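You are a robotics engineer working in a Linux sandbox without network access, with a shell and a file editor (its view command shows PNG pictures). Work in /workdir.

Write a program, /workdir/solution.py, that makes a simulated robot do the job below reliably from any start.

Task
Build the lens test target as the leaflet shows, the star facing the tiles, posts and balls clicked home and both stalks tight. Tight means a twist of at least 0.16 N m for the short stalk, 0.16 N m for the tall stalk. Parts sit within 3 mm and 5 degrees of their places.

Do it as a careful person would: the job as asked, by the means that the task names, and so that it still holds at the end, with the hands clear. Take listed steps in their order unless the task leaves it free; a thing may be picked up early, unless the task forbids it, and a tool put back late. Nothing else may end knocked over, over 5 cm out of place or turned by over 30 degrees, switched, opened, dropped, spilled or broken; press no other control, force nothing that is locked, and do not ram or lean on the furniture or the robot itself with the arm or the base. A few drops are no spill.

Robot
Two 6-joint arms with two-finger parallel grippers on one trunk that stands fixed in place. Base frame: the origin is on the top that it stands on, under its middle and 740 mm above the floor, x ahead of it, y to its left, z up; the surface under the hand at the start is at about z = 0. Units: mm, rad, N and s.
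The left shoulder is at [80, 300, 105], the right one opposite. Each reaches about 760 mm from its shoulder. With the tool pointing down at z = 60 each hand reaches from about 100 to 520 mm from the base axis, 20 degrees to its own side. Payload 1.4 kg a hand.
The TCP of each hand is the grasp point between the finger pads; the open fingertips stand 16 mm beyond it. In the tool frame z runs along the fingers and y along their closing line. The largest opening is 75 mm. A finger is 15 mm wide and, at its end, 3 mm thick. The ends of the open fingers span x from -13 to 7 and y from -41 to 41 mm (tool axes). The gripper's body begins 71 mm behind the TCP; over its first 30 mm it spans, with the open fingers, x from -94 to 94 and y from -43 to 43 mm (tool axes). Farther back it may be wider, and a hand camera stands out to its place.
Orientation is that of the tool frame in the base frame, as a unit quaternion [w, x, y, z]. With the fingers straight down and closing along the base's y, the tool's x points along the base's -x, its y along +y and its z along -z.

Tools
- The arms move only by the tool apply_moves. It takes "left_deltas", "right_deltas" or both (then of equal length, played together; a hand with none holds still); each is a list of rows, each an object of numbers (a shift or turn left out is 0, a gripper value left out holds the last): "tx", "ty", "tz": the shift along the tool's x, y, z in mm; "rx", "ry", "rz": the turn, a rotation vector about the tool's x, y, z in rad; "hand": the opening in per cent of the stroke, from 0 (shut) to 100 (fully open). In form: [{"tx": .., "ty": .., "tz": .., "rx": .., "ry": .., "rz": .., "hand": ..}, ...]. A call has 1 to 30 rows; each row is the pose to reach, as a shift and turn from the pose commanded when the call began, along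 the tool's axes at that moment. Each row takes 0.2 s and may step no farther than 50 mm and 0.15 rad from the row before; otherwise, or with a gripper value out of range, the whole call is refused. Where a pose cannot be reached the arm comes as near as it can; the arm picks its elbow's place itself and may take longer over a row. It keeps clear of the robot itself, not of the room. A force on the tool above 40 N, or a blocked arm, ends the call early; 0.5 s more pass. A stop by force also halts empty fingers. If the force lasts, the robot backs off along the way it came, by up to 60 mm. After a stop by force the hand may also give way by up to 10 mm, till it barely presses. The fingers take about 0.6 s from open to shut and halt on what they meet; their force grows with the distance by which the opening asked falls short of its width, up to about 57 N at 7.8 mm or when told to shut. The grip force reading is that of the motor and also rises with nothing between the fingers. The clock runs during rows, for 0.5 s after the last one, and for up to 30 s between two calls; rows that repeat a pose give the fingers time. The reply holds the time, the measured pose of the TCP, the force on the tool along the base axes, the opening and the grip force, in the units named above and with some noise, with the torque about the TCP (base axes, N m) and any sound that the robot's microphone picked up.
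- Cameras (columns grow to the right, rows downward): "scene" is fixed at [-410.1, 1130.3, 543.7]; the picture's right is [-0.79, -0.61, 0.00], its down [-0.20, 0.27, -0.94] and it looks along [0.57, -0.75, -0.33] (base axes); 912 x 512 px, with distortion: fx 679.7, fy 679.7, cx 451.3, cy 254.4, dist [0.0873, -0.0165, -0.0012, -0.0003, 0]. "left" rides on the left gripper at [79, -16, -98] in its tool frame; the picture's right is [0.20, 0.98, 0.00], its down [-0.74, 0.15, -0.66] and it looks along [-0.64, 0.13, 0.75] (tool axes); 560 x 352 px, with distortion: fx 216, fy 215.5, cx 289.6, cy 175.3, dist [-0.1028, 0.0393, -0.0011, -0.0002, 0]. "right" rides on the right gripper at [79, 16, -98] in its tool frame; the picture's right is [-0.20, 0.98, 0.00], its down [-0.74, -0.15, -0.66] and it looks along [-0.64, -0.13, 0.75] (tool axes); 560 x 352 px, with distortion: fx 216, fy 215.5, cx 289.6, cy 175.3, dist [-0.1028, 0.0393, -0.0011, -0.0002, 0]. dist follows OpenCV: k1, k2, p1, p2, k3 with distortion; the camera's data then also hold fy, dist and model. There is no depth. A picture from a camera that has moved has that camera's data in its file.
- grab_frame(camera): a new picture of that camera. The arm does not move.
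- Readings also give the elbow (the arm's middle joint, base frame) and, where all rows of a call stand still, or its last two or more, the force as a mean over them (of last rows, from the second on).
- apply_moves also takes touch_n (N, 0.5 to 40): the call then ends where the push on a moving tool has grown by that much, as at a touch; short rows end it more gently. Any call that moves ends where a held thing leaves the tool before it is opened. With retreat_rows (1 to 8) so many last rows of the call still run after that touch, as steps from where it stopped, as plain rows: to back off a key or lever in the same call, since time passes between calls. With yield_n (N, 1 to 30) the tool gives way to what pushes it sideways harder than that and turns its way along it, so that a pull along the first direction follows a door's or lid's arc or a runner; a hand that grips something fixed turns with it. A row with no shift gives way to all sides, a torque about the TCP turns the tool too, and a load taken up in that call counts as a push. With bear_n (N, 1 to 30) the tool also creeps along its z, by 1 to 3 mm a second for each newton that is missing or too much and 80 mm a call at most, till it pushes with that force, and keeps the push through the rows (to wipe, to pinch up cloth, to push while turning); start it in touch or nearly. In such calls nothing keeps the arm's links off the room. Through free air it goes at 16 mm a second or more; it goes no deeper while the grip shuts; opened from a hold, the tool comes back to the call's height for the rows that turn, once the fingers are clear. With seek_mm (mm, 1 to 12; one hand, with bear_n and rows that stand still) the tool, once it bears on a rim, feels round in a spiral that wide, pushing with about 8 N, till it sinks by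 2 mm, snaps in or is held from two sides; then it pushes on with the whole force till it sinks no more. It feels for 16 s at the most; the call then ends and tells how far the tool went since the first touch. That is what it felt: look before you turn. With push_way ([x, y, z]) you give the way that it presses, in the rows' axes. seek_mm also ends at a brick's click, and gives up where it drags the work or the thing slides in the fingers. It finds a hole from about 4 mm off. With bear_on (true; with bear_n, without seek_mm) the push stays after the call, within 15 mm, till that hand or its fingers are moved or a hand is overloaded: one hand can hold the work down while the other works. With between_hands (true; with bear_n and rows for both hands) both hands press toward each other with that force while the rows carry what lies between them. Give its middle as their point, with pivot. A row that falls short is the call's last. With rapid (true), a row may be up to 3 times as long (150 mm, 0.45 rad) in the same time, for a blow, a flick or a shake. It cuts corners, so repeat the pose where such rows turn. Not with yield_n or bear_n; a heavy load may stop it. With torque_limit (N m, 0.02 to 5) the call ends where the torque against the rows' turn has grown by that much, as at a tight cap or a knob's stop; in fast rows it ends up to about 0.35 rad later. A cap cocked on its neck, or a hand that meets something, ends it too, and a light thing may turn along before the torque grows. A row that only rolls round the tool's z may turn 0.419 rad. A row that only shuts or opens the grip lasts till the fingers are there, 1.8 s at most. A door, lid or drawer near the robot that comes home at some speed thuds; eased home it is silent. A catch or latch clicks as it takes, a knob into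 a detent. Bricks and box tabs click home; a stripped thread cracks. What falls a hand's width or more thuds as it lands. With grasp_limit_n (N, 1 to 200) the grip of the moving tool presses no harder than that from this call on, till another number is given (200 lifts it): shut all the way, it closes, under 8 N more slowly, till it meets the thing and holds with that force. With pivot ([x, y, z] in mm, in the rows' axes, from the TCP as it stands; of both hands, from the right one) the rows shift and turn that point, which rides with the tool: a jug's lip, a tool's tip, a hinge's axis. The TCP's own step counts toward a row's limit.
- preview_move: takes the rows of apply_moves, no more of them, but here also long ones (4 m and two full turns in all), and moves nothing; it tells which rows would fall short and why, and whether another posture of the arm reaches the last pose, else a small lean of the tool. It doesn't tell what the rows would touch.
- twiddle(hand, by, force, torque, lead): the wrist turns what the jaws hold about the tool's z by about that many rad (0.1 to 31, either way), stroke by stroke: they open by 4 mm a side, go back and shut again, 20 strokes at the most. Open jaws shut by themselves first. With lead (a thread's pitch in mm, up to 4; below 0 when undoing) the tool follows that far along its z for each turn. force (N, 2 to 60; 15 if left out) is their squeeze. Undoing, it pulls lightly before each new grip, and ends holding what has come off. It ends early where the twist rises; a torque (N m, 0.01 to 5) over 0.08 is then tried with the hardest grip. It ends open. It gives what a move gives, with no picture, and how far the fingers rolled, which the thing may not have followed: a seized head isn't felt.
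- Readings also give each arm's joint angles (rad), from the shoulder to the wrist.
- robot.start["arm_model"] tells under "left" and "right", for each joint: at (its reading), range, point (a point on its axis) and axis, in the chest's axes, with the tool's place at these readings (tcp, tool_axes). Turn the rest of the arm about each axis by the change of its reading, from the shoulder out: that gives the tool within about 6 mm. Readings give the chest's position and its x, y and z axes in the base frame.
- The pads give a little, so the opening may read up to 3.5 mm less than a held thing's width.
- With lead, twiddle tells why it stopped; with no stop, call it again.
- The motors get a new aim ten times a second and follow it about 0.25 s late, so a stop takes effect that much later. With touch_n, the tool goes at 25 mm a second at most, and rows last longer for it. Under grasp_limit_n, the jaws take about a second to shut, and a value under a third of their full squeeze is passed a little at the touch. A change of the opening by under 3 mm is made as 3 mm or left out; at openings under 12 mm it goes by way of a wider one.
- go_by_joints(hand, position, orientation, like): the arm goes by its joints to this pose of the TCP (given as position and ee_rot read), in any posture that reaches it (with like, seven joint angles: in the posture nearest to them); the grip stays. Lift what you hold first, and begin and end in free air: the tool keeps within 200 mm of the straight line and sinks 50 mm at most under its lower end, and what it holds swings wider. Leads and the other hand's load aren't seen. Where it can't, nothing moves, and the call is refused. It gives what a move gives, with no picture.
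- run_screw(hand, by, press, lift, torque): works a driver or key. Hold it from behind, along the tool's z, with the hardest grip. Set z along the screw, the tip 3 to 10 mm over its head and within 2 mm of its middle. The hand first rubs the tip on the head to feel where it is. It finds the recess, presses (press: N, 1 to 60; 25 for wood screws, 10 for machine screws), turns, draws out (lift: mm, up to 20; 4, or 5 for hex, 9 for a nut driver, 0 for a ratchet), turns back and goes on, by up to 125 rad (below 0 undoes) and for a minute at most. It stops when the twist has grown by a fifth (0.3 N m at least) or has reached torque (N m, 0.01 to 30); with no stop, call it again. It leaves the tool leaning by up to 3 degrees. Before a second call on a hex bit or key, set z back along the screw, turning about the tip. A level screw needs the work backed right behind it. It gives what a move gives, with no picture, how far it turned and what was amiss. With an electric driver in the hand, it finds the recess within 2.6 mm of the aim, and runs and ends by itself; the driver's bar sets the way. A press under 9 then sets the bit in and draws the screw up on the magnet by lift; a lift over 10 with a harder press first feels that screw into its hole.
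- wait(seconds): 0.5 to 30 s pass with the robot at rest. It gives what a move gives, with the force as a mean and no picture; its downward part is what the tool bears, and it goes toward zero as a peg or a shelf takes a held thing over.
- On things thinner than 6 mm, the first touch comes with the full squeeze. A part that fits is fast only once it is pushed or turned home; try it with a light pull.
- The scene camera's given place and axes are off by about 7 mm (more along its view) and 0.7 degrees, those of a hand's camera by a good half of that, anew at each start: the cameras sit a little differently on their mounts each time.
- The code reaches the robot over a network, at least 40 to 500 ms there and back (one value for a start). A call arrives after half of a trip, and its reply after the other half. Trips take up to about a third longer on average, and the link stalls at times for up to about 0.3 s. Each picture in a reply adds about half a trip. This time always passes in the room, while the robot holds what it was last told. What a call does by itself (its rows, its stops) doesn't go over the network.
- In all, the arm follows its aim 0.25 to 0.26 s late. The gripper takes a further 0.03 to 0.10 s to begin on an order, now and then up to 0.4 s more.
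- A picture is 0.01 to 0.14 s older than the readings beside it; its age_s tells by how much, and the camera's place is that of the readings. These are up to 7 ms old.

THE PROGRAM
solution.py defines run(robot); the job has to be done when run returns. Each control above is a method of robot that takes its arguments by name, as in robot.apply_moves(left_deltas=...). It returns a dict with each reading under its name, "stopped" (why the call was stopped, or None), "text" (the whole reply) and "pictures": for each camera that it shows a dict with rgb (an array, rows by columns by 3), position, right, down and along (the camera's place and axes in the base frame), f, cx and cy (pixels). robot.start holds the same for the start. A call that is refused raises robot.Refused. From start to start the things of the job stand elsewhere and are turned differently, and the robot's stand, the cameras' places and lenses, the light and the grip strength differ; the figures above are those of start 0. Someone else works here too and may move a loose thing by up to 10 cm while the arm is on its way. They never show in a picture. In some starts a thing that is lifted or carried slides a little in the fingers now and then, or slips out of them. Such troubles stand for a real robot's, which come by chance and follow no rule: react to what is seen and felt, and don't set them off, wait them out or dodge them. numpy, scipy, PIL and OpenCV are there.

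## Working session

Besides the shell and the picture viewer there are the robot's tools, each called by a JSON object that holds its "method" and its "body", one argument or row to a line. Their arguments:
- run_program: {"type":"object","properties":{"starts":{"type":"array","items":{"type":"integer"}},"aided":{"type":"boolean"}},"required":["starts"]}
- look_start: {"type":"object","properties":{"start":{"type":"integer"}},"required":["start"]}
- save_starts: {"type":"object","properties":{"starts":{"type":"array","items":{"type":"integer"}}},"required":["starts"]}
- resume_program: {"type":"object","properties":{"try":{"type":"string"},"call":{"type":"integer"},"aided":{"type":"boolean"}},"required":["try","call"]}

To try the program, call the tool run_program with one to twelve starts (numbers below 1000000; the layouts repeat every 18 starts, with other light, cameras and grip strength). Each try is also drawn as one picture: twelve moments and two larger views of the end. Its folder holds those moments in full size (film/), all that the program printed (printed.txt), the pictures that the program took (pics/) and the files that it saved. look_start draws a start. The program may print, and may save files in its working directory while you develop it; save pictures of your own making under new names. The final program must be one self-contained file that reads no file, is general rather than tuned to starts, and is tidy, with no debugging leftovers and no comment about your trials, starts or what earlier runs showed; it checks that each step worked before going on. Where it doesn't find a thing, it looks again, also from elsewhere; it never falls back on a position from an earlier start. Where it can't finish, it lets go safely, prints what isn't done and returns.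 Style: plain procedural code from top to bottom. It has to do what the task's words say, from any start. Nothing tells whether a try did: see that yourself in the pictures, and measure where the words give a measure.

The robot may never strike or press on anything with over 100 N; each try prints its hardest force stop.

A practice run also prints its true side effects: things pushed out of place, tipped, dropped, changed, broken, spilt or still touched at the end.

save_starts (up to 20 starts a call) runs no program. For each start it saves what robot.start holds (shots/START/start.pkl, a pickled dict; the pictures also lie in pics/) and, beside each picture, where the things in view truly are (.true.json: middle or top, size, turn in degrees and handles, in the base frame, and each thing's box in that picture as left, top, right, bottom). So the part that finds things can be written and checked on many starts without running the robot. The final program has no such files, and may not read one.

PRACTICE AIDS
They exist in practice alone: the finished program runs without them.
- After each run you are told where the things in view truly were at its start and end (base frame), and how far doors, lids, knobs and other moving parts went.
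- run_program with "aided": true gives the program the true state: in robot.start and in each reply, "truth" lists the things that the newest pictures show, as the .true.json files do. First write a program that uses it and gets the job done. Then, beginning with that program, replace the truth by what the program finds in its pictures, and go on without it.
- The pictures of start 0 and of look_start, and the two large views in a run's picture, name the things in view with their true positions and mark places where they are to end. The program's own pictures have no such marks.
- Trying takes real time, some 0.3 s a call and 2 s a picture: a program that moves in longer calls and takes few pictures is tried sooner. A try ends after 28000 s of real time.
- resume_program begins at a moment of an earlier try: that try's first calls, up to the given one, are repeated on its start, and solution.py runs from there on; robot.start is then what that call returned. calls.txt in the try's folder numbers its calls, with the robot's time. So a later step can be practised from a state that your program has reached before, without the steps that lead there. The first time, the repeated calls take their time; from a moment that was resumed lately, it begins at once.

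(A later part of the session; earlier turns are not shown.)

```bash
cd /workdir/src; wc -l *; cat 60_motion.py 84_take.py
```

```text
   207 10_geometry.py
   154 20_solids.py
    34 30_shapes.py
   103 32_parts.py
   146 40_vision.py
    25 50_calibration.py
   114 55_clearance.py
   232 60_motion.py
   108 70_survey.py
   149 72_base.py
   244 74_search.py
   166 76_find.py
   270 80_plan.py
   114 82_hold.py
   129 84_take.py
   204 86_put.py
    99 88_finish.py
   110 90_run.py
  2608 total


# ---------------------------------------------------------------- moving

ROW_KEYS = ("tx", "ty", "tz", "rx", "ry", "rz")
STROKE = 75.0
PLAY = 0.002
LONGEST_LEAD = 75.0
# How far each joint's motor and its link give way, in rad for each N m.
MOTOR_GIVE = 1 / np.array([200, 380, 500, 12, 14, 12])
LINK_GIVE = np.array([0.08, 0.08, 0.09, 0.35, 0.6, 0.3]) * DEG
# Joints of the right arm (the left mirrors them) that keep it out of the way, and that hold its hand high over its side.
PARKED = np.array([-1.2, -0.6, 2.0, 1.2, 0.0, 0.0])
RAISED = np.array([0.1, -0.5, 1.8, 1.2, 0.0, 0.0])


def mirrored(hand, joints):
    return joints * np.array([-SIDE[hand], 1, 1, 1, -SIDE[hand], -SIDE[hand]])


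def take_up_play(arm, first_joint):
    arm.play = float(np.clip(arm.play + (first_joint - arm.joints[0]) / PLAY, -1, 1))


def note(world, reply):
    """Keeps the readings of a reply."""
    for arm in world.arms.values():
        joints = read_joints(arm.name, reply)
        take_up_play(arm, joints[0])
        arm.joints, arm.width, arm.force = joints, reply[arm.name + "_width"], np.array(reply[arm.name + "_force"])
    world.snaps += "snap" in reply.get("text", "")
    return reply


def send(world, arm, path, opening=None, start=None, **options):
    """One call that takes the arm through rows of joints. They count from its readings, unless a start is given."""
    local = inverse(arm_chain(arm.name, arm.joints if start is None else start)[0]) @ arm_chain(arm.name, np.asarray(path))[0]
    rows = [dict(zip(ROW_KEYS, step.tolist())) for step in gap(local, np.eye(4))]
    if opening is not None:
        rows = [dict(row, hand=float(np.clip(100 * opening / STROKE, 0, 100))) for row in rows]
    reply = note(world, world.robot.apply_moves(**{arm.name + "_deltas": rows}, **options))
    arm.aim = arm.joints if reply["stopped"] else path[-1]
    for one in world.arms.values():
        if one.load and one.width < one.held_width / 2:
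            part, one.load = one.load, None
            part.at, part.last = None, tool_now(one)[:3, 3]
            raise Failed(f"the {part.name} slipped out of the fingers")
    return reply


def glide(world, arm, goal, pace=14, opening=None, **options):
    """Takes the tool straight to a true pose."""
    start = tool_now(arm)
    step = gap(goal, start)
    count = int(max(np.linalg.norm(step[:3]) / pace, np.linalg.norm(step[3:]) / 0.08)) + 1
    tools = nudge(start, np.linspace(0, 1, count + 1)[1:, None] * step)
    swivel = joints_for(arm, goal, arm.play)[0][0] - arm.joints[0]
    joints, margin = joints_for(arm, tools, np.clip(arm.play + 4 * swivel / PLAY, -1, 1))
    if margin.min() < -0.02 or count > 30:
        raise Failed(f"the {arm.name} arm does not reach there")
    return send(world, arm, joints, opening, **options)


def settle(world, arm, goal, within):
    """Corrects the soft arm until the tool lies so near to a true pose, or till something is in its way."""
    for _ in range(5):
        miss = gap(goal, tool_now(arm))
        trace("  settle", miss[:3], miss[3:] / DEG)  # dev
        if np.linalg.norm(miss * [1, 1, 0.5, 40, 40, 40]) < within or np.linalg.norm(arm.force) > 13:
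            return
        glide(world, arm, nudge(tool_now(arm), 0.65 * miss))


def set_fingers(world, arm, opening):
    """Opens or shuts the fingers, and leaves the arm's aim as it is."""
    return send(world, arm, [arm.aim], opening, start=arm.aim)


def drive(world, arm, joints, count):
    """In touch with something: takes the arm's aim to these joints, wherever the tool itself stays."""
    return send(world, arm, np.linspace(arm.aim, joints, count + 1)[1:], start=arm.aim)


def retrace(world, arm, rows, **options):
    """In touch with something: takes the arm's aim along rows of joints, from the nearest one on."""
    return send(world, arm, rows[np.abs(rows - arm.aim).sum(1).argmin():], start=arm.aim, **options)


def drive_to(world, arm, tool, pace=4):
    """In touch with something: aims the tool at a true pose."""
    joints = joints_for(arm, tool, arm.play)[0]
    step = gap(*arm_chain(arm.name, np.array([joints, arm.aim]))[0])
    return drive(world, arm, joints, min(30, int(max(np.linalg.norm(step[:3]) / pace, np.linalg.norm(step[3:]) / 0.05)) + 1))


def press(world, arm, tool, point, forces):
    """Presses straight down on a point from a tool pose with each of the forces, till something snaps.
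    The soft joints are aimed beyond that pose by as much as they give way, so that the tool keeps it."""
    home, snaps = joints_for(arm, tool, arm.play)[0], world.snaps
    held, points, axes = arm_chain(arm.name, home)
    torques, trim = (np.cross(point - points, -EZ) * axes).sum(1) / 1000, np.zeros(6)
    for force in forces:
        wanted = home + force * torques * LINK_GIVE
        aim = wanted + force * torques * MOTOR_GIVE + trim
        if np.linalg.norm(gap(arm_chain(arm.name, aim)[0], held)[:3]) > LONGEST_LEAD:
            break
        reply = drive(world, arm, aim, 4)
        trim[3:] += (wanted - arm.joints)[3:]
        trace("  press", force, arm.force, "joints off", (arm.joints - wanted) * 1000, "trim", trim[3:] * 1000, "lead", np.linalg.norm(gap(arm_chain(arm.name, aim)[0], held)[:3]))  # dev
        if world.snaps > snaps or reply["stopped"] or np.linalg.norm(arm.force) > 34:
            break


def spaced(arm, curve, pace):
    """Rows along a dense curve of joints that start and end gently; pace is the longest step in mm."""
    tools = arm_chain(arm.name, curve)[0]
    steps = gap(tools[1:], tools[:-1])
    effort = np.max([np.linalg.norm(steps[:, :3], axis=1) / pace, np.linalg.norm(steps[:, 3:], axis=1) / 0.135,
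                     np.abs(np.diff(curve, axis=0)).max(1) / 0.2], 0)
    done = np.r_[0, np.cumsum(effort + 1e-9)]
    count = int(np.ceil(done[-1])) + (2 if done[-1] > 1 else 0)
    strides = np.minimum(1, 0.45 * np.minimum(np.arange(count) + 1, count - np.arange(count)))
    while strides.sum() < done[-1] and count > 1:
        strides = np.insert(strides, count // 2, 1)
    marks = np.cumsum(strides) / strides.sum() * done[-1]
    return np.stack([np.interp(marks, done, column) for column in curve.T], -1)


def follow(world, arm, curve, opening=None, pace=42):
    """Follows a curve of joints through free air."""
    marks = spaced(arm, curve, pace)
    for piece in np.array_split(marks, 1 + (len(marks) - 1) // 22):
        rows = spaced(arm, np.vstack([arm.joints, piece]), pace)
        reply = send(world, arm, rows, opening)
        miss = gap(arm_chain(arm.name, rows[-1])[0], arm_chain(arm.name, arm.joints)[0])
        if reply["stopped"] or np.linalg.norm(miss[:3]) > 20 or np.linalg.norm(miss[3:]) > 0.15:
            arm.balks += 1
            raise NoWay(f"the {arm.name} arm was held up ({reply['stopped'] or 'it fell short'})")


def bezier(corners, count):
    share = np.linspace(0, 1, count)[:, None]
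    return np.hstack([(1 - share) ** 3, 3 * share * (1 - share) ** 2, 3 * share ** 2 * (1 - share), share ** 3]) @ corners


def within_range(joints):
    """The nearest joints that keep off their ends and leave the elbow bent."""
    return np.clip(joints, JOINT_LOW + [0.05, 0.05, 0.6, 0.05, 0.05, 0.05], JOINT_HIGH - 0.05)


def displaced(arm, joints, shift):
    """Joints that shift the tool. Where the arm does not reach that far, it tilts the tool to get there."""
    goal = shifted(arm_chain(arm.name, joints)[0], shift)
    joints = within_range(arm_solve(arm.name, goal)[0])
    for _ in range(8):
        tool, points, axes = arm_chain(arm.name, joints)
        slopes = np.cross(axes, tool[..., None, :3, 3] - points)
        step = (goal - tool)[..., None, :3, 3] @ np.linalg.pinv(slopes)
        joints = within_range(joints + step[..., 0, :].clip(-0.2, 0.2))
    return joints


def way_out(arm, joints, spheres, obstacles):
    """The direction, from straight up to straight back, in which the hand best gets clear."""
    back = -arm_chain(arm.name, joints)[0][:3, 2]
    ways = unit(np.array([EZ, EZ + back, back]))
    rows = displaced(arm, joints, ways[:, None] * np.array([10, 20, 35, 55])[:, None])
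    return ways[np.argmax(arm_room(arm, rows, spheres, obstacles, 16).sum(1) - [0, 0.5, 1])]


def route(world, arm, start, goal, spheres, obstacles):
    """A curve of joints that keeps well clear, but for its ends, or None.
    The best of some arches is bent further at random for as long as it comes too near to something."""
    hazards = (obstacles, arm_shapes(world.arms[OTHER[arm.name]], BERTH))
    first, last = (np.array([arm_room(arm, joints[None], spheres, things) for things in hazards]) for joints in (start, goal))
    leave, arrive = (way_out(arm, joints, spheres, obstacles) for joints in (start, goal))
    arches = [(0, 0, 0.33), (50, 50, 0.2), (90, 90, 0), (160, 160, 0.1), (160, 40, 0), (40, 160, 0), (160, 160, 0), (260, 260, 0)]
    best = Record(cost=np.inf)
    for attempt in range(100):
        if attempt < len(arches):
            rise, fall, share = arches[attempt]
            middle = np.array([displaced(arm, start + share * (goal - start), rise * leave),
                               displaced(arm, goal + share * (start - goal), fall * arrive)])
        else:
            middle = within_range(best.middle + world.dice.normal(size=(2, 6)) * [1, 1, 1, 1.6, 1.6, 2] * world.dice.uniform(0.02, 0.3))
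        curve = bezier(np.vstack([start, middle, goal]), 200)
        rows = spaced(arm, curve, 10)
        ways = np.cumsum(np.linalg.norm(np.diff(arm_chain(arm.name, np.vstack([start, rows]))[0][:, :3, 3], axis=0), axis=1))
        wanted = np.minimum(16, np.minimum(first + 0.15 * ways, last + 0.15 * (ways[-1] - ways)) - 1.5)
        gaps = np.array([arm_room(arm, rows, spheres, things) for things in hazards])
        lacks = np.maximum(wanted - gaps, 0)
        clear = lacks.max() < 6 and (gaps > np.minimum(first, last).clip(None, 5) - 2).all() and np.abs(curve[:, 4]).max() < 1.4
        cost = (lacks ** 2).sum() + 100 * (not clear) + ways[-1] / 100
        if cost < best.cost:
            best = Record(cost=cost, middle=middle, curve=curve if clear else None)
        if clear and not lacks.any():
            return curve
    return best.curve


def get_clear(world, arm, spheres, obstacles):
    """Draws the empty hand out from among things, till these spheres on its tool have room or it comes nearer to something."""
    own = hand_spheres(arm.name, arm.width)
    rows = displaced(arm, arm.joints, way_out(arm, arm.joints, own, obstacles) * np.arange(0, 121, 10)[:, None])
    gaps = arm_room(arm, rows, own, obstacles, 8)
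    count = arm_room(arm, rows[np.minimum.accumulate(gaps) > min(gaps[0], 4) - 3], spheres, obstacles, 8).argmax()
    if count:
        trace("get clear", count)  # dev
        follow(world, arm, np.vstack([arm.joints, rows[1:count + 1]]))


def travel(world, arm, goal, opening=None):
    """Takes an arm, with what it holds, to these joints round all known things.
    It goes by way of higher poses if need be, or if it was held up the last time."""
    obstacles = obstacles_for(world, arm)
    spheres = hand_spheres(arm.name, opening or arm.width, arm.load and (arm.load.form, arm.grasp))
    if arm.load is None:
        get_clear(world, arm, spheres, obstacles)
    ends = [displaced(arm, joints, 70 * way_out(arm, joints, spheres, obstacles)) for joints in (arm.joints, goal)]
    for stops in (2 * [[], ends, [mirrored(arm.name, RAISED)]])[arm.balks % 3:][:3]:
        stops, curves = [joints for joints in stops if arm_room(arm, joints[None], spheres, obstacles)[0] > 10], []
        for start, end in itertools.pairwise([arm.joints, *stops, goal]):
            curves.append(route(world, arm, start, end, spheres, obstacles))
            if curves[-1] is None:
                break
        else:
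            trace("travel", arm.name, len(stops)) if stops else None  # dev
            for curve in curves:
                follow(world, arm, curve, opening, 34 if arm.load else 42)
            arm.balks = 0
            return
    raise NoWay(f"there is no clear way for the {arm.name} arm")
# ---------------------------------------------------------------- taking a part

def spot_again(world, arm, part, loose):
    """Fits a part in a new close view and, if it lies loose, makes sure that it still is where it was.
    Of a part that has been found a second time, clear edges are enough."""
    view, prior = snap(world, arm), belief((2, 2, 0.6), (1, 1, 6)) if loose else belief(1.2, 1)
    starts = [shifted(part.at, aside * tool_now(arm)[:3, 1]) for aside in (0, -4, 4)]
    result = appraise(world, part, starts, [view], prior, 0.01, rounds=1)
    trace("spot", part.name, result.score, result.score and result.support, result.score and gap(result.at, part.at) / [1, 1, 1, DEG, DEG, DEG], view=view, items=[(part.form, getattr(result, "at", part.at))])  # dev
    if loose and result.support < 0.72:
        starts = shifted(part.at, np.vstack([ring(7, 0, count=6), ring(14, 0, count=12)]))
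        nearby = appraise(world, part, starts, [view], belief((4, 4, 0.6), (1, 1, 15)), 0.01)
        if nearby.support > max(0.6, result.support + 0.15):
            part.at, part.lost, part.shunned = settled(world, part, nearby.at), False, part.shunned[:-1]
            raise Failed(f"the {part.name} lies a little aside")
    clear = credible(part, result) or len(part.shunned) > 1 and result.support > 0.45
    if clear and np.linalg.norm(carry(result.at, part.form.centre) - carry(part.at, part.form.centre)) < 9:
        part.at = squared(world, part, nearest_alike(part, result.at, part.at))
    elif loose:
        raise Failed(f"the {part.name} is not where it was")


def pinch(world, arm, tool, width, name, back=STANDOFF):
    """Takes the open fingers straight on to a tool pose and shuts them on something so wide. Else they open and draw back.
    The joints' friction can feel like a touch, so the hand goes on after one for as long as it gets further."""
    opening = arm.width
    glide(world, arm, backed(tool, 24))
    settle(world, arm, backed(tool, 24), 1.6)
    left, stalls = 24, 0
    while left > 2.5 and stalls < 2:
        touched = glide(world, arm, tool, 5, touch_n=12)["stopped"]
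        left, before = (inverse(tool_now(arm)) @ tool)[2, 3] if touched else 0, left
        stalls += left > before - 2
    if left < 4:
        settle(world, arm, tool, 1.6)
    if left < 4 and np.linalg.norm(gap(tool, tool_now(arm))[:3]) < 7:
        set_fingers(world, arm, 0)
        if max(width - 4.5, 1) < arm.width < width + 2.5:
            return
        set_fingers(world, arm, max(opening, arm.width + RELEASE_GAP))
    glide(world, arm, backed(tool, back))
    raise Failed(f"the fingers did not get the {name}")


def grip_part(world, part, plan, loose):
    """Goes to a part, looks at it and shuts the fingers on it.
    If that fails, the part counts as lost and the grip is shunned from then on."""
    arm, tool, part.last, part.lost = plan.arm, part.at @ plan.grip, part.at[:3, 3], True
    part.shunned.append((arm.name, tool))
    travel(world, arm, joints_for(arm, backed(tool, plan.standoff))[0], plan.opening)
    spot_again(world, arm, part, loose)
    tool = part.at @ plan.grip
    pinch(world, arm, tool, plan.width, part.name, plan.standoff)
    part.shunned.pop()
    grasp = pose(-(inverse(tool) @ tool_now(arm))[:3, 3] * [1, 0, 1]) @ spin(EY, -gap(inverse(tool) @ tool_now(arm), np.eye(4))[4])
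    arm.load, arm.held_width, part.at, part.lost = part, arm.width, None, False
    arm.grasp = arm.taken = grasp @ plan.grasp


def check_hold(world, arm, witnesses=()):
    fit_held(world, arm, [snap(world, one) for one in (arm, *witnesses)], tool_now(arm))
    arm.taken = arm.grasp


def let_go(world, arm, back=30):
    """Opens the fingers a little and draws them back off the part. Gives the pose in which it was left."""
    at = held_pose(arm)
    set_fingers(world, arm, arm.width + 1 + RELEASE_GAP)
    arm.load = None
    glide(world, arm, backed(tool_now(arm), back))
    return at


def lift(world, arm):
    """Lifts the gripped part. If it jams in its holder, the hand yields to where it has been pulled, and tries again."""
    part, height = arm.load, tool_now(arm)[2, 3] + LIFT
    for _ in range(4):
        drive_to(world, arm, shifted(tool_now(arm), (height - tool_now(arm)[2, 3]) * EZ), 9)
        if tool_now(arm)[2, 3] > height - 10:
            return
        trace("JAM", arm.force, height - tool_now(arm)[2, 3])  # dev
        drive_to(world, arm, shifted(tool_now(arm), np.clip(0.3 * arm.force * [1, 1, 0], -2, 2) - 3 * EZ), 9)
    part.at, part.lost = let_go(world, arm), True
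    raise Failed(f"the {part.name} did not come along")


def take(world, part, plan):
    park(world, world.arms[OTHER[plan.arm.name]])
    grip_part(world, part, plan, not in_holder(world, part, part.at[:3, 3]))
    lift(world, plan.arm)
    check_hold(world, plan.arm)


def holding(arm):
    """The present grip, as a list of one."""
    return Record(at=inverse(arm.grasp)[None], width=np.array([arm.width + 1]), cost=0, ease=2.5)


def carry_to(world, arm, at):
    travel(world, arm, joints_for(arm, at @ inverse(arm.grasp))[0])


def new_meeting(world, giver):
    """A hand-over from the present grip: if it can be, to a grip with which the other hand can seat the part."""
    part, calm = giver.load, at_rest(world)
    costs = np.minimum(seat_costs(calm, calm.arms[OTHER[giver.name]], part, part.grips)[0], 20 + part.grips.cost)
    passing = best_meeting(calm, part, calm.arms[giver.name], holding(giver), costs[None], np.inf)
    if passing is None:
        raise Failed(f"the other hand cannot take the {part.name}")
    return passing


def hand_over(world, giver, passing):
    """Passes what one hand holds to the other."""
    part, taker = giver.load, world.arms[OTHER[giver.name]]
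    park(world, taker)
    carry_to(world, giver, passing.at)
    check_hold(world, giver)
    part.at = nearest_alike(part, held_pose(giver), passing.at)
    tool, width = part.grips.at[passing.second], part.grips.width[passing.second]
    try:
        grip_part(world, part, Record(arm=taker, grip=tool, grasp=inverse(tool), width=width, opening=width + WIDE_GAP,
                                      standoff=standoff(part, tool)), False)
    finally:
        part.at = None
    let_go(world, giver, standoff(part, inverse(giver.grasp)))
    park(world, giver)
    check_hold(world, taker)
    return taker
```

```bash
cd /workdir/src; cat 86_put.py
```

```text
# ---------------------------------------------------------------- putting a part down or in

# For each kind of part: how deep it is first lowered into its seat, and how deep it has to get to count as entered.
PROBES = {"tile": (8, 1.5), "post": (9, 4.5), "chart": (7, 2.5), "rail": (8, 3.5), "ramp": (8, 1.5), "stalk": (THREAD_LEAD_IN, 3.25),
          "ball": (8.5, 4.25)}
LEAST_SWEEP = 15 * DEG


def aim_held(world, arm, at, pace=4):
    """In touch with something: aims the held part at a true pose."""
    drive_to(world, arm, at @ inverse(arm.grasp), pace)


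def set_down(world, arm, planned):
    """Puts the held part on the table: at the planned spot, if there is one and the hand reaches it, else at a free one.
    Where the fingers are in the way, it is let go a little above the spot."""
    part, best, drops = arm.load, (np.inf, None), np.array([0, 5, 10, 20])
    spots = (spot for rest in part.rests for spot in itertools.islice(free_spots(world, part, rest), 60))
    for spot in itertools.chain([] if planned is None else [planned], spots):
        poses = shifted(turned_alike(part, spot)[:, None], drops[:, None] * EZ).reshape(-1, 4, 4)
        costs = put_costs(world, arm, part, holding(arm), poses, HOVER)[:, 0] + np.resize(drops, len(poses))
        best = min(best, (costs.min(), poses[costs.argmin()]), key=lambda pair: pair[0])
        if best[0] < (10 if spot is planned else 2.5):
            break
    cost, spot = best
    if not np.isfinite(cost):
        raise Failed(f"there is no place to put the {part.name} down")
    carry_to(world, arm, shifted(spot, HOVER * EZ))
    check_hold(world, arm)
    for height in (4, -2):
        creep(world, arm, shifted(spot, height * EZ))
    aim_held(world, arm, shifted(spot, max(height_over(arm, spot), 0) * EZ))
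    part.at, part.lost = settled(world, part, let_go(world, arm)), False


def witness_merits(world, arm, cameras):
    """How well each pose of the other hand's camera shows the held part's foot and the base, across the holding hand's line of sight."""
    other, part, at, merits = world.arms[OTHER[arm.name]], arm.load, held_pose(arm), []
    blind, foot = unit((tool_now(arm) @ arm.mount)[:3, 3] - at[:3, 3]), part_spheres(part.form, at)[:, :3]
    foot = foot[foot[:, 2] < foot[:, 2].min() + (90 if part.kind == "chart" else 30)]
    points, globes = np.vstack([foot, carry(world.base, BASE.point[::20])]), [(shape([s]), at) for s in part.form.solids if s.ball]
    screens = arm_shapes(arm) + world.trunk + loose_things(world) + globes
    for camera in cameras:
        sight, local = camera[:3, 3] - at[:3, 3], carry(inverse(camera), points)
        seen = unscreened(Record(at=camera), points, screens + [(fingers(other.name, 13), camera @ inverse(other.mount))])
        seen &= (np.abs(local[:, :2]) < local[:, 2:] * (1.1, 0.75)).all(1)
        across = 1 - max((unit(sight) @ blind) ** 2, (unit(sight) @ at[:3, 1]) ** 2 * (part.kind == "rail"))
        if part.kind == "chart":
            across = np.interp(-unit(sight) @ at[:3, 0], (0.35, 0.6, 0.8, 1), (0, 1, 1, 0.6))
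        slant = np.interp(unit(sight)[2], (0.15, 0.4, 0.6, 1), (0.1, 1, 1, 0.2))
        merits.append(seen[:len(foot)].mean() ** 3 * (0.2 + seen[len(foot):].mean()) * across * slant / np.linalg.norm(sight))
    return merits


def call_witness(world, arm):
    """Brings the other hand's camera to where it shows best what the holding hand's camera cannot, clear of that hand's way down."""
    other, part, at = world.arms[OTHER[arm.name]], arm.load, held_pose(arm)
    joints, cameras = viewpoints(world, other, at[:3, 3], 185, 400, 1200, 30 * DEG)
    lowered = [(form, shifted(place, -share * (ENTRY[part.kind] + HOVER) * EZ))
               for form, place in arm_shapes(arm, BERTH) + [(part.form, at)] for share in (0.5, 1)]
    clear = arm_room(other, joints, hand_spheres(other.name, 13), lowered) > 12 if len(joints) else []
    for index in np.argsort(witness_merits(world, arm, cameras[clear]))[::-1][:3]:
        with contextlib.suppress(NoWay):
            travel(world, other, joints[clear][index], 13)
            return [other]
    return []


def line_up(world, arm, seat, witnesses):
    """Looks at the held part and its seat (a pose on the base). Gives the seat's pose as this arm's readings have it."""
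    views = [snap(world, one) for one in [arm] + witnesses]
    patch = anchor_views(world, views)
    fit_held(world, arm, views, patch @ tool_now(arm))
    if witnesses: trace("witness", view=views[1], items=[(gauge(world)[0], world.base), (arm.load.form, patch @ held_pose(arm))])  # dev
    return inverse(patch) @ nearest_alike(arm.load, world.base @ seat, patch @ held_pose(arm))


def height_over(arm, seat):
    """How high the held part is over its seat, with what the links give way unread under its push."""
    at, (_, points, axes) = held_pose(arm), arm_chain(arm.name, arm.joints)
    give = (np.cross(at[:3, 3] - points, EZ) * axes).sum(1) ** 2 @ LINK_GIVE / 1000
    trace("over", gap(at, seat) / [1, 1, 1, DEG, DEG, DEG], "F", arm.force, "->", at[2, 3] - seat[2, 3] + give * max(arm.force[2] - 2, 0))  # dev
    return at[2, 3] - seat[2, 3] + give * max(arm.force[2] - 2, 0)


def creep(world, arm, at):
    """Lowers the held part to a pose, mending half of what it is off, as the arm's steps scatter."""
    miss = gap(at, held_pose(arm))
    trace("  creep", miss / [1, 1, 1, DEG, DEG, DEG])  # dev
    glide(world, arm, nudge(held_pose(arm), miss * [0.6, 0.6, 1, 0.7, 0.7, 0.7]) @ inverse(arm.grasp), 3)


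def foot_height(arm, seat):
    """How high the highest corner of the held part's foot is over its seat; inf if a corner is off to a side."""
    corners = oblong(0, 0, 0, *(arm.load.form.high - arm.load.form.low)[:2])
    misses = carry(held_pose(arm), corners) - carry(seat, corners)
    trace("foot", misses[:, 2], np.abs(misses[:, :2]).max(0))  # dev
    return misses[:, 2].max() if np.abs(misses[:, :2]).max() < 4.5 else np.inf


def turning_rows(arm, at, angle):
    """Rows of joints that turn the held part clockwise about its axis, from a pose on."""
    curve = joints_for(arm, at @ spin(EZ, -np.linspace(0, angle, 36)) @ inverse(arm.grasp), arm.play)[0]
    return np.vstack([curve[0], spaced(arm, curve, 10)])


def enter_seat(world, arm, goal, entry):
    """Lowers the held part a little way into the mouth of its seat, and tells whether it got there.
    A stalk that hangs on its stud is turned to and fro, so that it slips on."""
    depth, enough = PROBES[arm.load.kind]
    glide(world, arm, shifted(goal, (entry + 8) * EZ) @ inverse(arm.grasp))
    for height in (6, 4, 2, -depth):
        if arm.force[2] > 16:
            return False
        creep(world, arm, shifted(goal, (entry + height) * EZ))
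    if arm.load.kind == "stalk" and height_over(arm, goal) > entry - enough:
        rows = turning_rows(arm, shifted(goal, (entry - depth) * EZ), LEAST_SWEEP)
        send(world, arm, np.vstack(2 * [rows, rows[::-1]]), start=arm.aim)
    return height_over(arm, goal) < entry - enough


def sink(world, arm, goal, entry):
    """Takes the entered part down as far as it goes, and eases the hand. Posts and balls are pressed to make them click."""
    part, snaps = arm.load, world.snaps
    for height in np.linspace(held_pose(arm)[2, 3] - goal[2, 3], -2.5, 2 + int(entry / 24))[1:]:
        aim_held(world, arm, shifted(goal, height * EZ))
        if height_over(arm, goal) > max(height, 0) + 5:
            break
    if part.kind in FASTENINGS:
        press(world, arm, goal @ inverse(arm.grasp), goal[:3, 3], (5, 10, 14, 18, 22) if part.kind == "post" else (5, 10))
        part.fast = world.snaps > snaps
    elif height_over(arm, goal) > 4:
        stuck = shifted(goal, height_over(arm, goal) * EZ)
        press(world, arm, stuck @ inverse(arm.grasp), stuck[:3, 3], (3, 6))
    left = 0 if part.kind in FASTENINGS else max(held_pose(arm)[2, 3] - goal[2, 3], 0)
    aim_held(world, arm, shifted(goal, left * EZ), 8)


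def try_seat(world, arm, seat, goal, entry, witnesses):
    """One try to get the held part home. As parts can swing in the fingers unfelt, pictures have the last word."""
    part = arm.load
    if not enter_seat(world, arm, goal, entry):
        return False
    if part.kind == "stalk":
        return True
    if part.kind == "chart":
        goal = line_up(world, arm, seat, witnesses)
        if foot_height(arm, goal) > entry - PROBES["chart"][1]:
            return False
    sink(world, arm, goal, entry)
    if part.fast or part.kind == "tile" and height_over(arm, goal) < 3.3:
        return True
    return foot_height(arm, line_up(world, arm, seat, witnesses)) < 0.65 * entry


def insert(world, arm, seat):
    """Lowers the held part into its seat; seat may be a pose above it, from which the part slides home.
    Where it meets the rim, both hands look again and it is tried a little to each side.
    Gives the seat's pose as the arm's readings have it."""
    part, witnesses = arm.load, []
    entry = (world.base @ part.seat)[2, 3] + ENTRY[part.kind] - seat[2, 3]
    carry_to(world, arm, shifted(seat, (entry + HOVER) * EZ))
    seat = inverse(world.base) @ seat
    for attempt in range(16):
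        if attempt in (6, 11) or not witnesses and attempt in (0, 1, 3)[part.kind == "tile":]:
            witnesses = call_witness(world, arm) or witnesses
        goal = line_up(world, arm, seat, witnesses)
        aside = 0.6 * np.sqrt(max(attempt - 1, 0)) * np.array([np.cos(2.4 * attempt), np.sin(2.4 * attempt), np.sin(1.7 * attempt)])
        aside *= 0.5 if part.kind == "chart" else 1
        if try_seat(world, arm, seat, nudge(goal, np.r_[aside[:2], 0, 0, 0, 0.4 * aside[2] / part.form.radius]), entry, witnesses):
            return goal
        aim_held(world, arm, shifted(goal, (max(entry + 2, height_over(arm, goal)) + 6) * EZ), 6)
    raise Failed(f"the {part.name} does not go in")


def roll_range(world, arm, seat):
    """The longest run of clockwise turns of a stalk on its stud that the hand can follow."""
    turns = -np.arange(144) * 5 * DEG
    free = put_costs(world, arm, arm.load, holding(arm), seat @ spin(EZ, turns[:72]), STUD_HEIGHT + HOVER)[:, 0] < 4
    runs = [list(group) for clear, group in itertools.groupby(range(144), lambda index: free[index % 72]) if clear]
    return turns[max(runs, key=len, default=[0])[:36]]


def screw_on(world, arm, seat):
    """Sets the held stalk on its stud and screws it down by its shaft, stroke by stroke, till the twist rises twice in a row."""
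    turns, other = roll_range(at_rest(world), arm, seat), world.arms[OTHER[arm.name]]
    trace("range", turns[[0, -1]] / DEG)  # dev
    if np.ptp(turns) < LEAST_SWEEP:
        raise Failed(f"there is no room to turn the {arm.load.name}")
    goal = insert(world, arm, seat @ spin(EZ, turns[0]))
    goal = shifted(goal, (STUD_HEIGHT - THREAD_LEAD_IN) * EZ)
    aim_held(world, arm, goal)
    with contextlib.suppress(NoWay):
        travel(world, other, mirrored(other.name, PARKED))
    rows, opening, stops = turning_rows(arm, goal, np.ptp(turns)), arm.width + 9, 0
    for turned in np.arange(0, 7, np.ptp(turns) / (2 * np.pi)):
        reply = retrace(world, arm, rows, **({"torque_limit": 0.18} if turned > 3 else {}))
        trace("stroke", turned, reply[arm.name + "_moment"][2], reply["stopped"], gap(held_pose(arm), goal)[:3], arm.force)  # dev
        stops = stops + 1 if reply["stopped"] else 0
        if stops == 2:
            break
        set_fingers(world, arm, opening)
        retrace(world, arm, rows[::-1])
        set_fingers(world, arm, 0)
```

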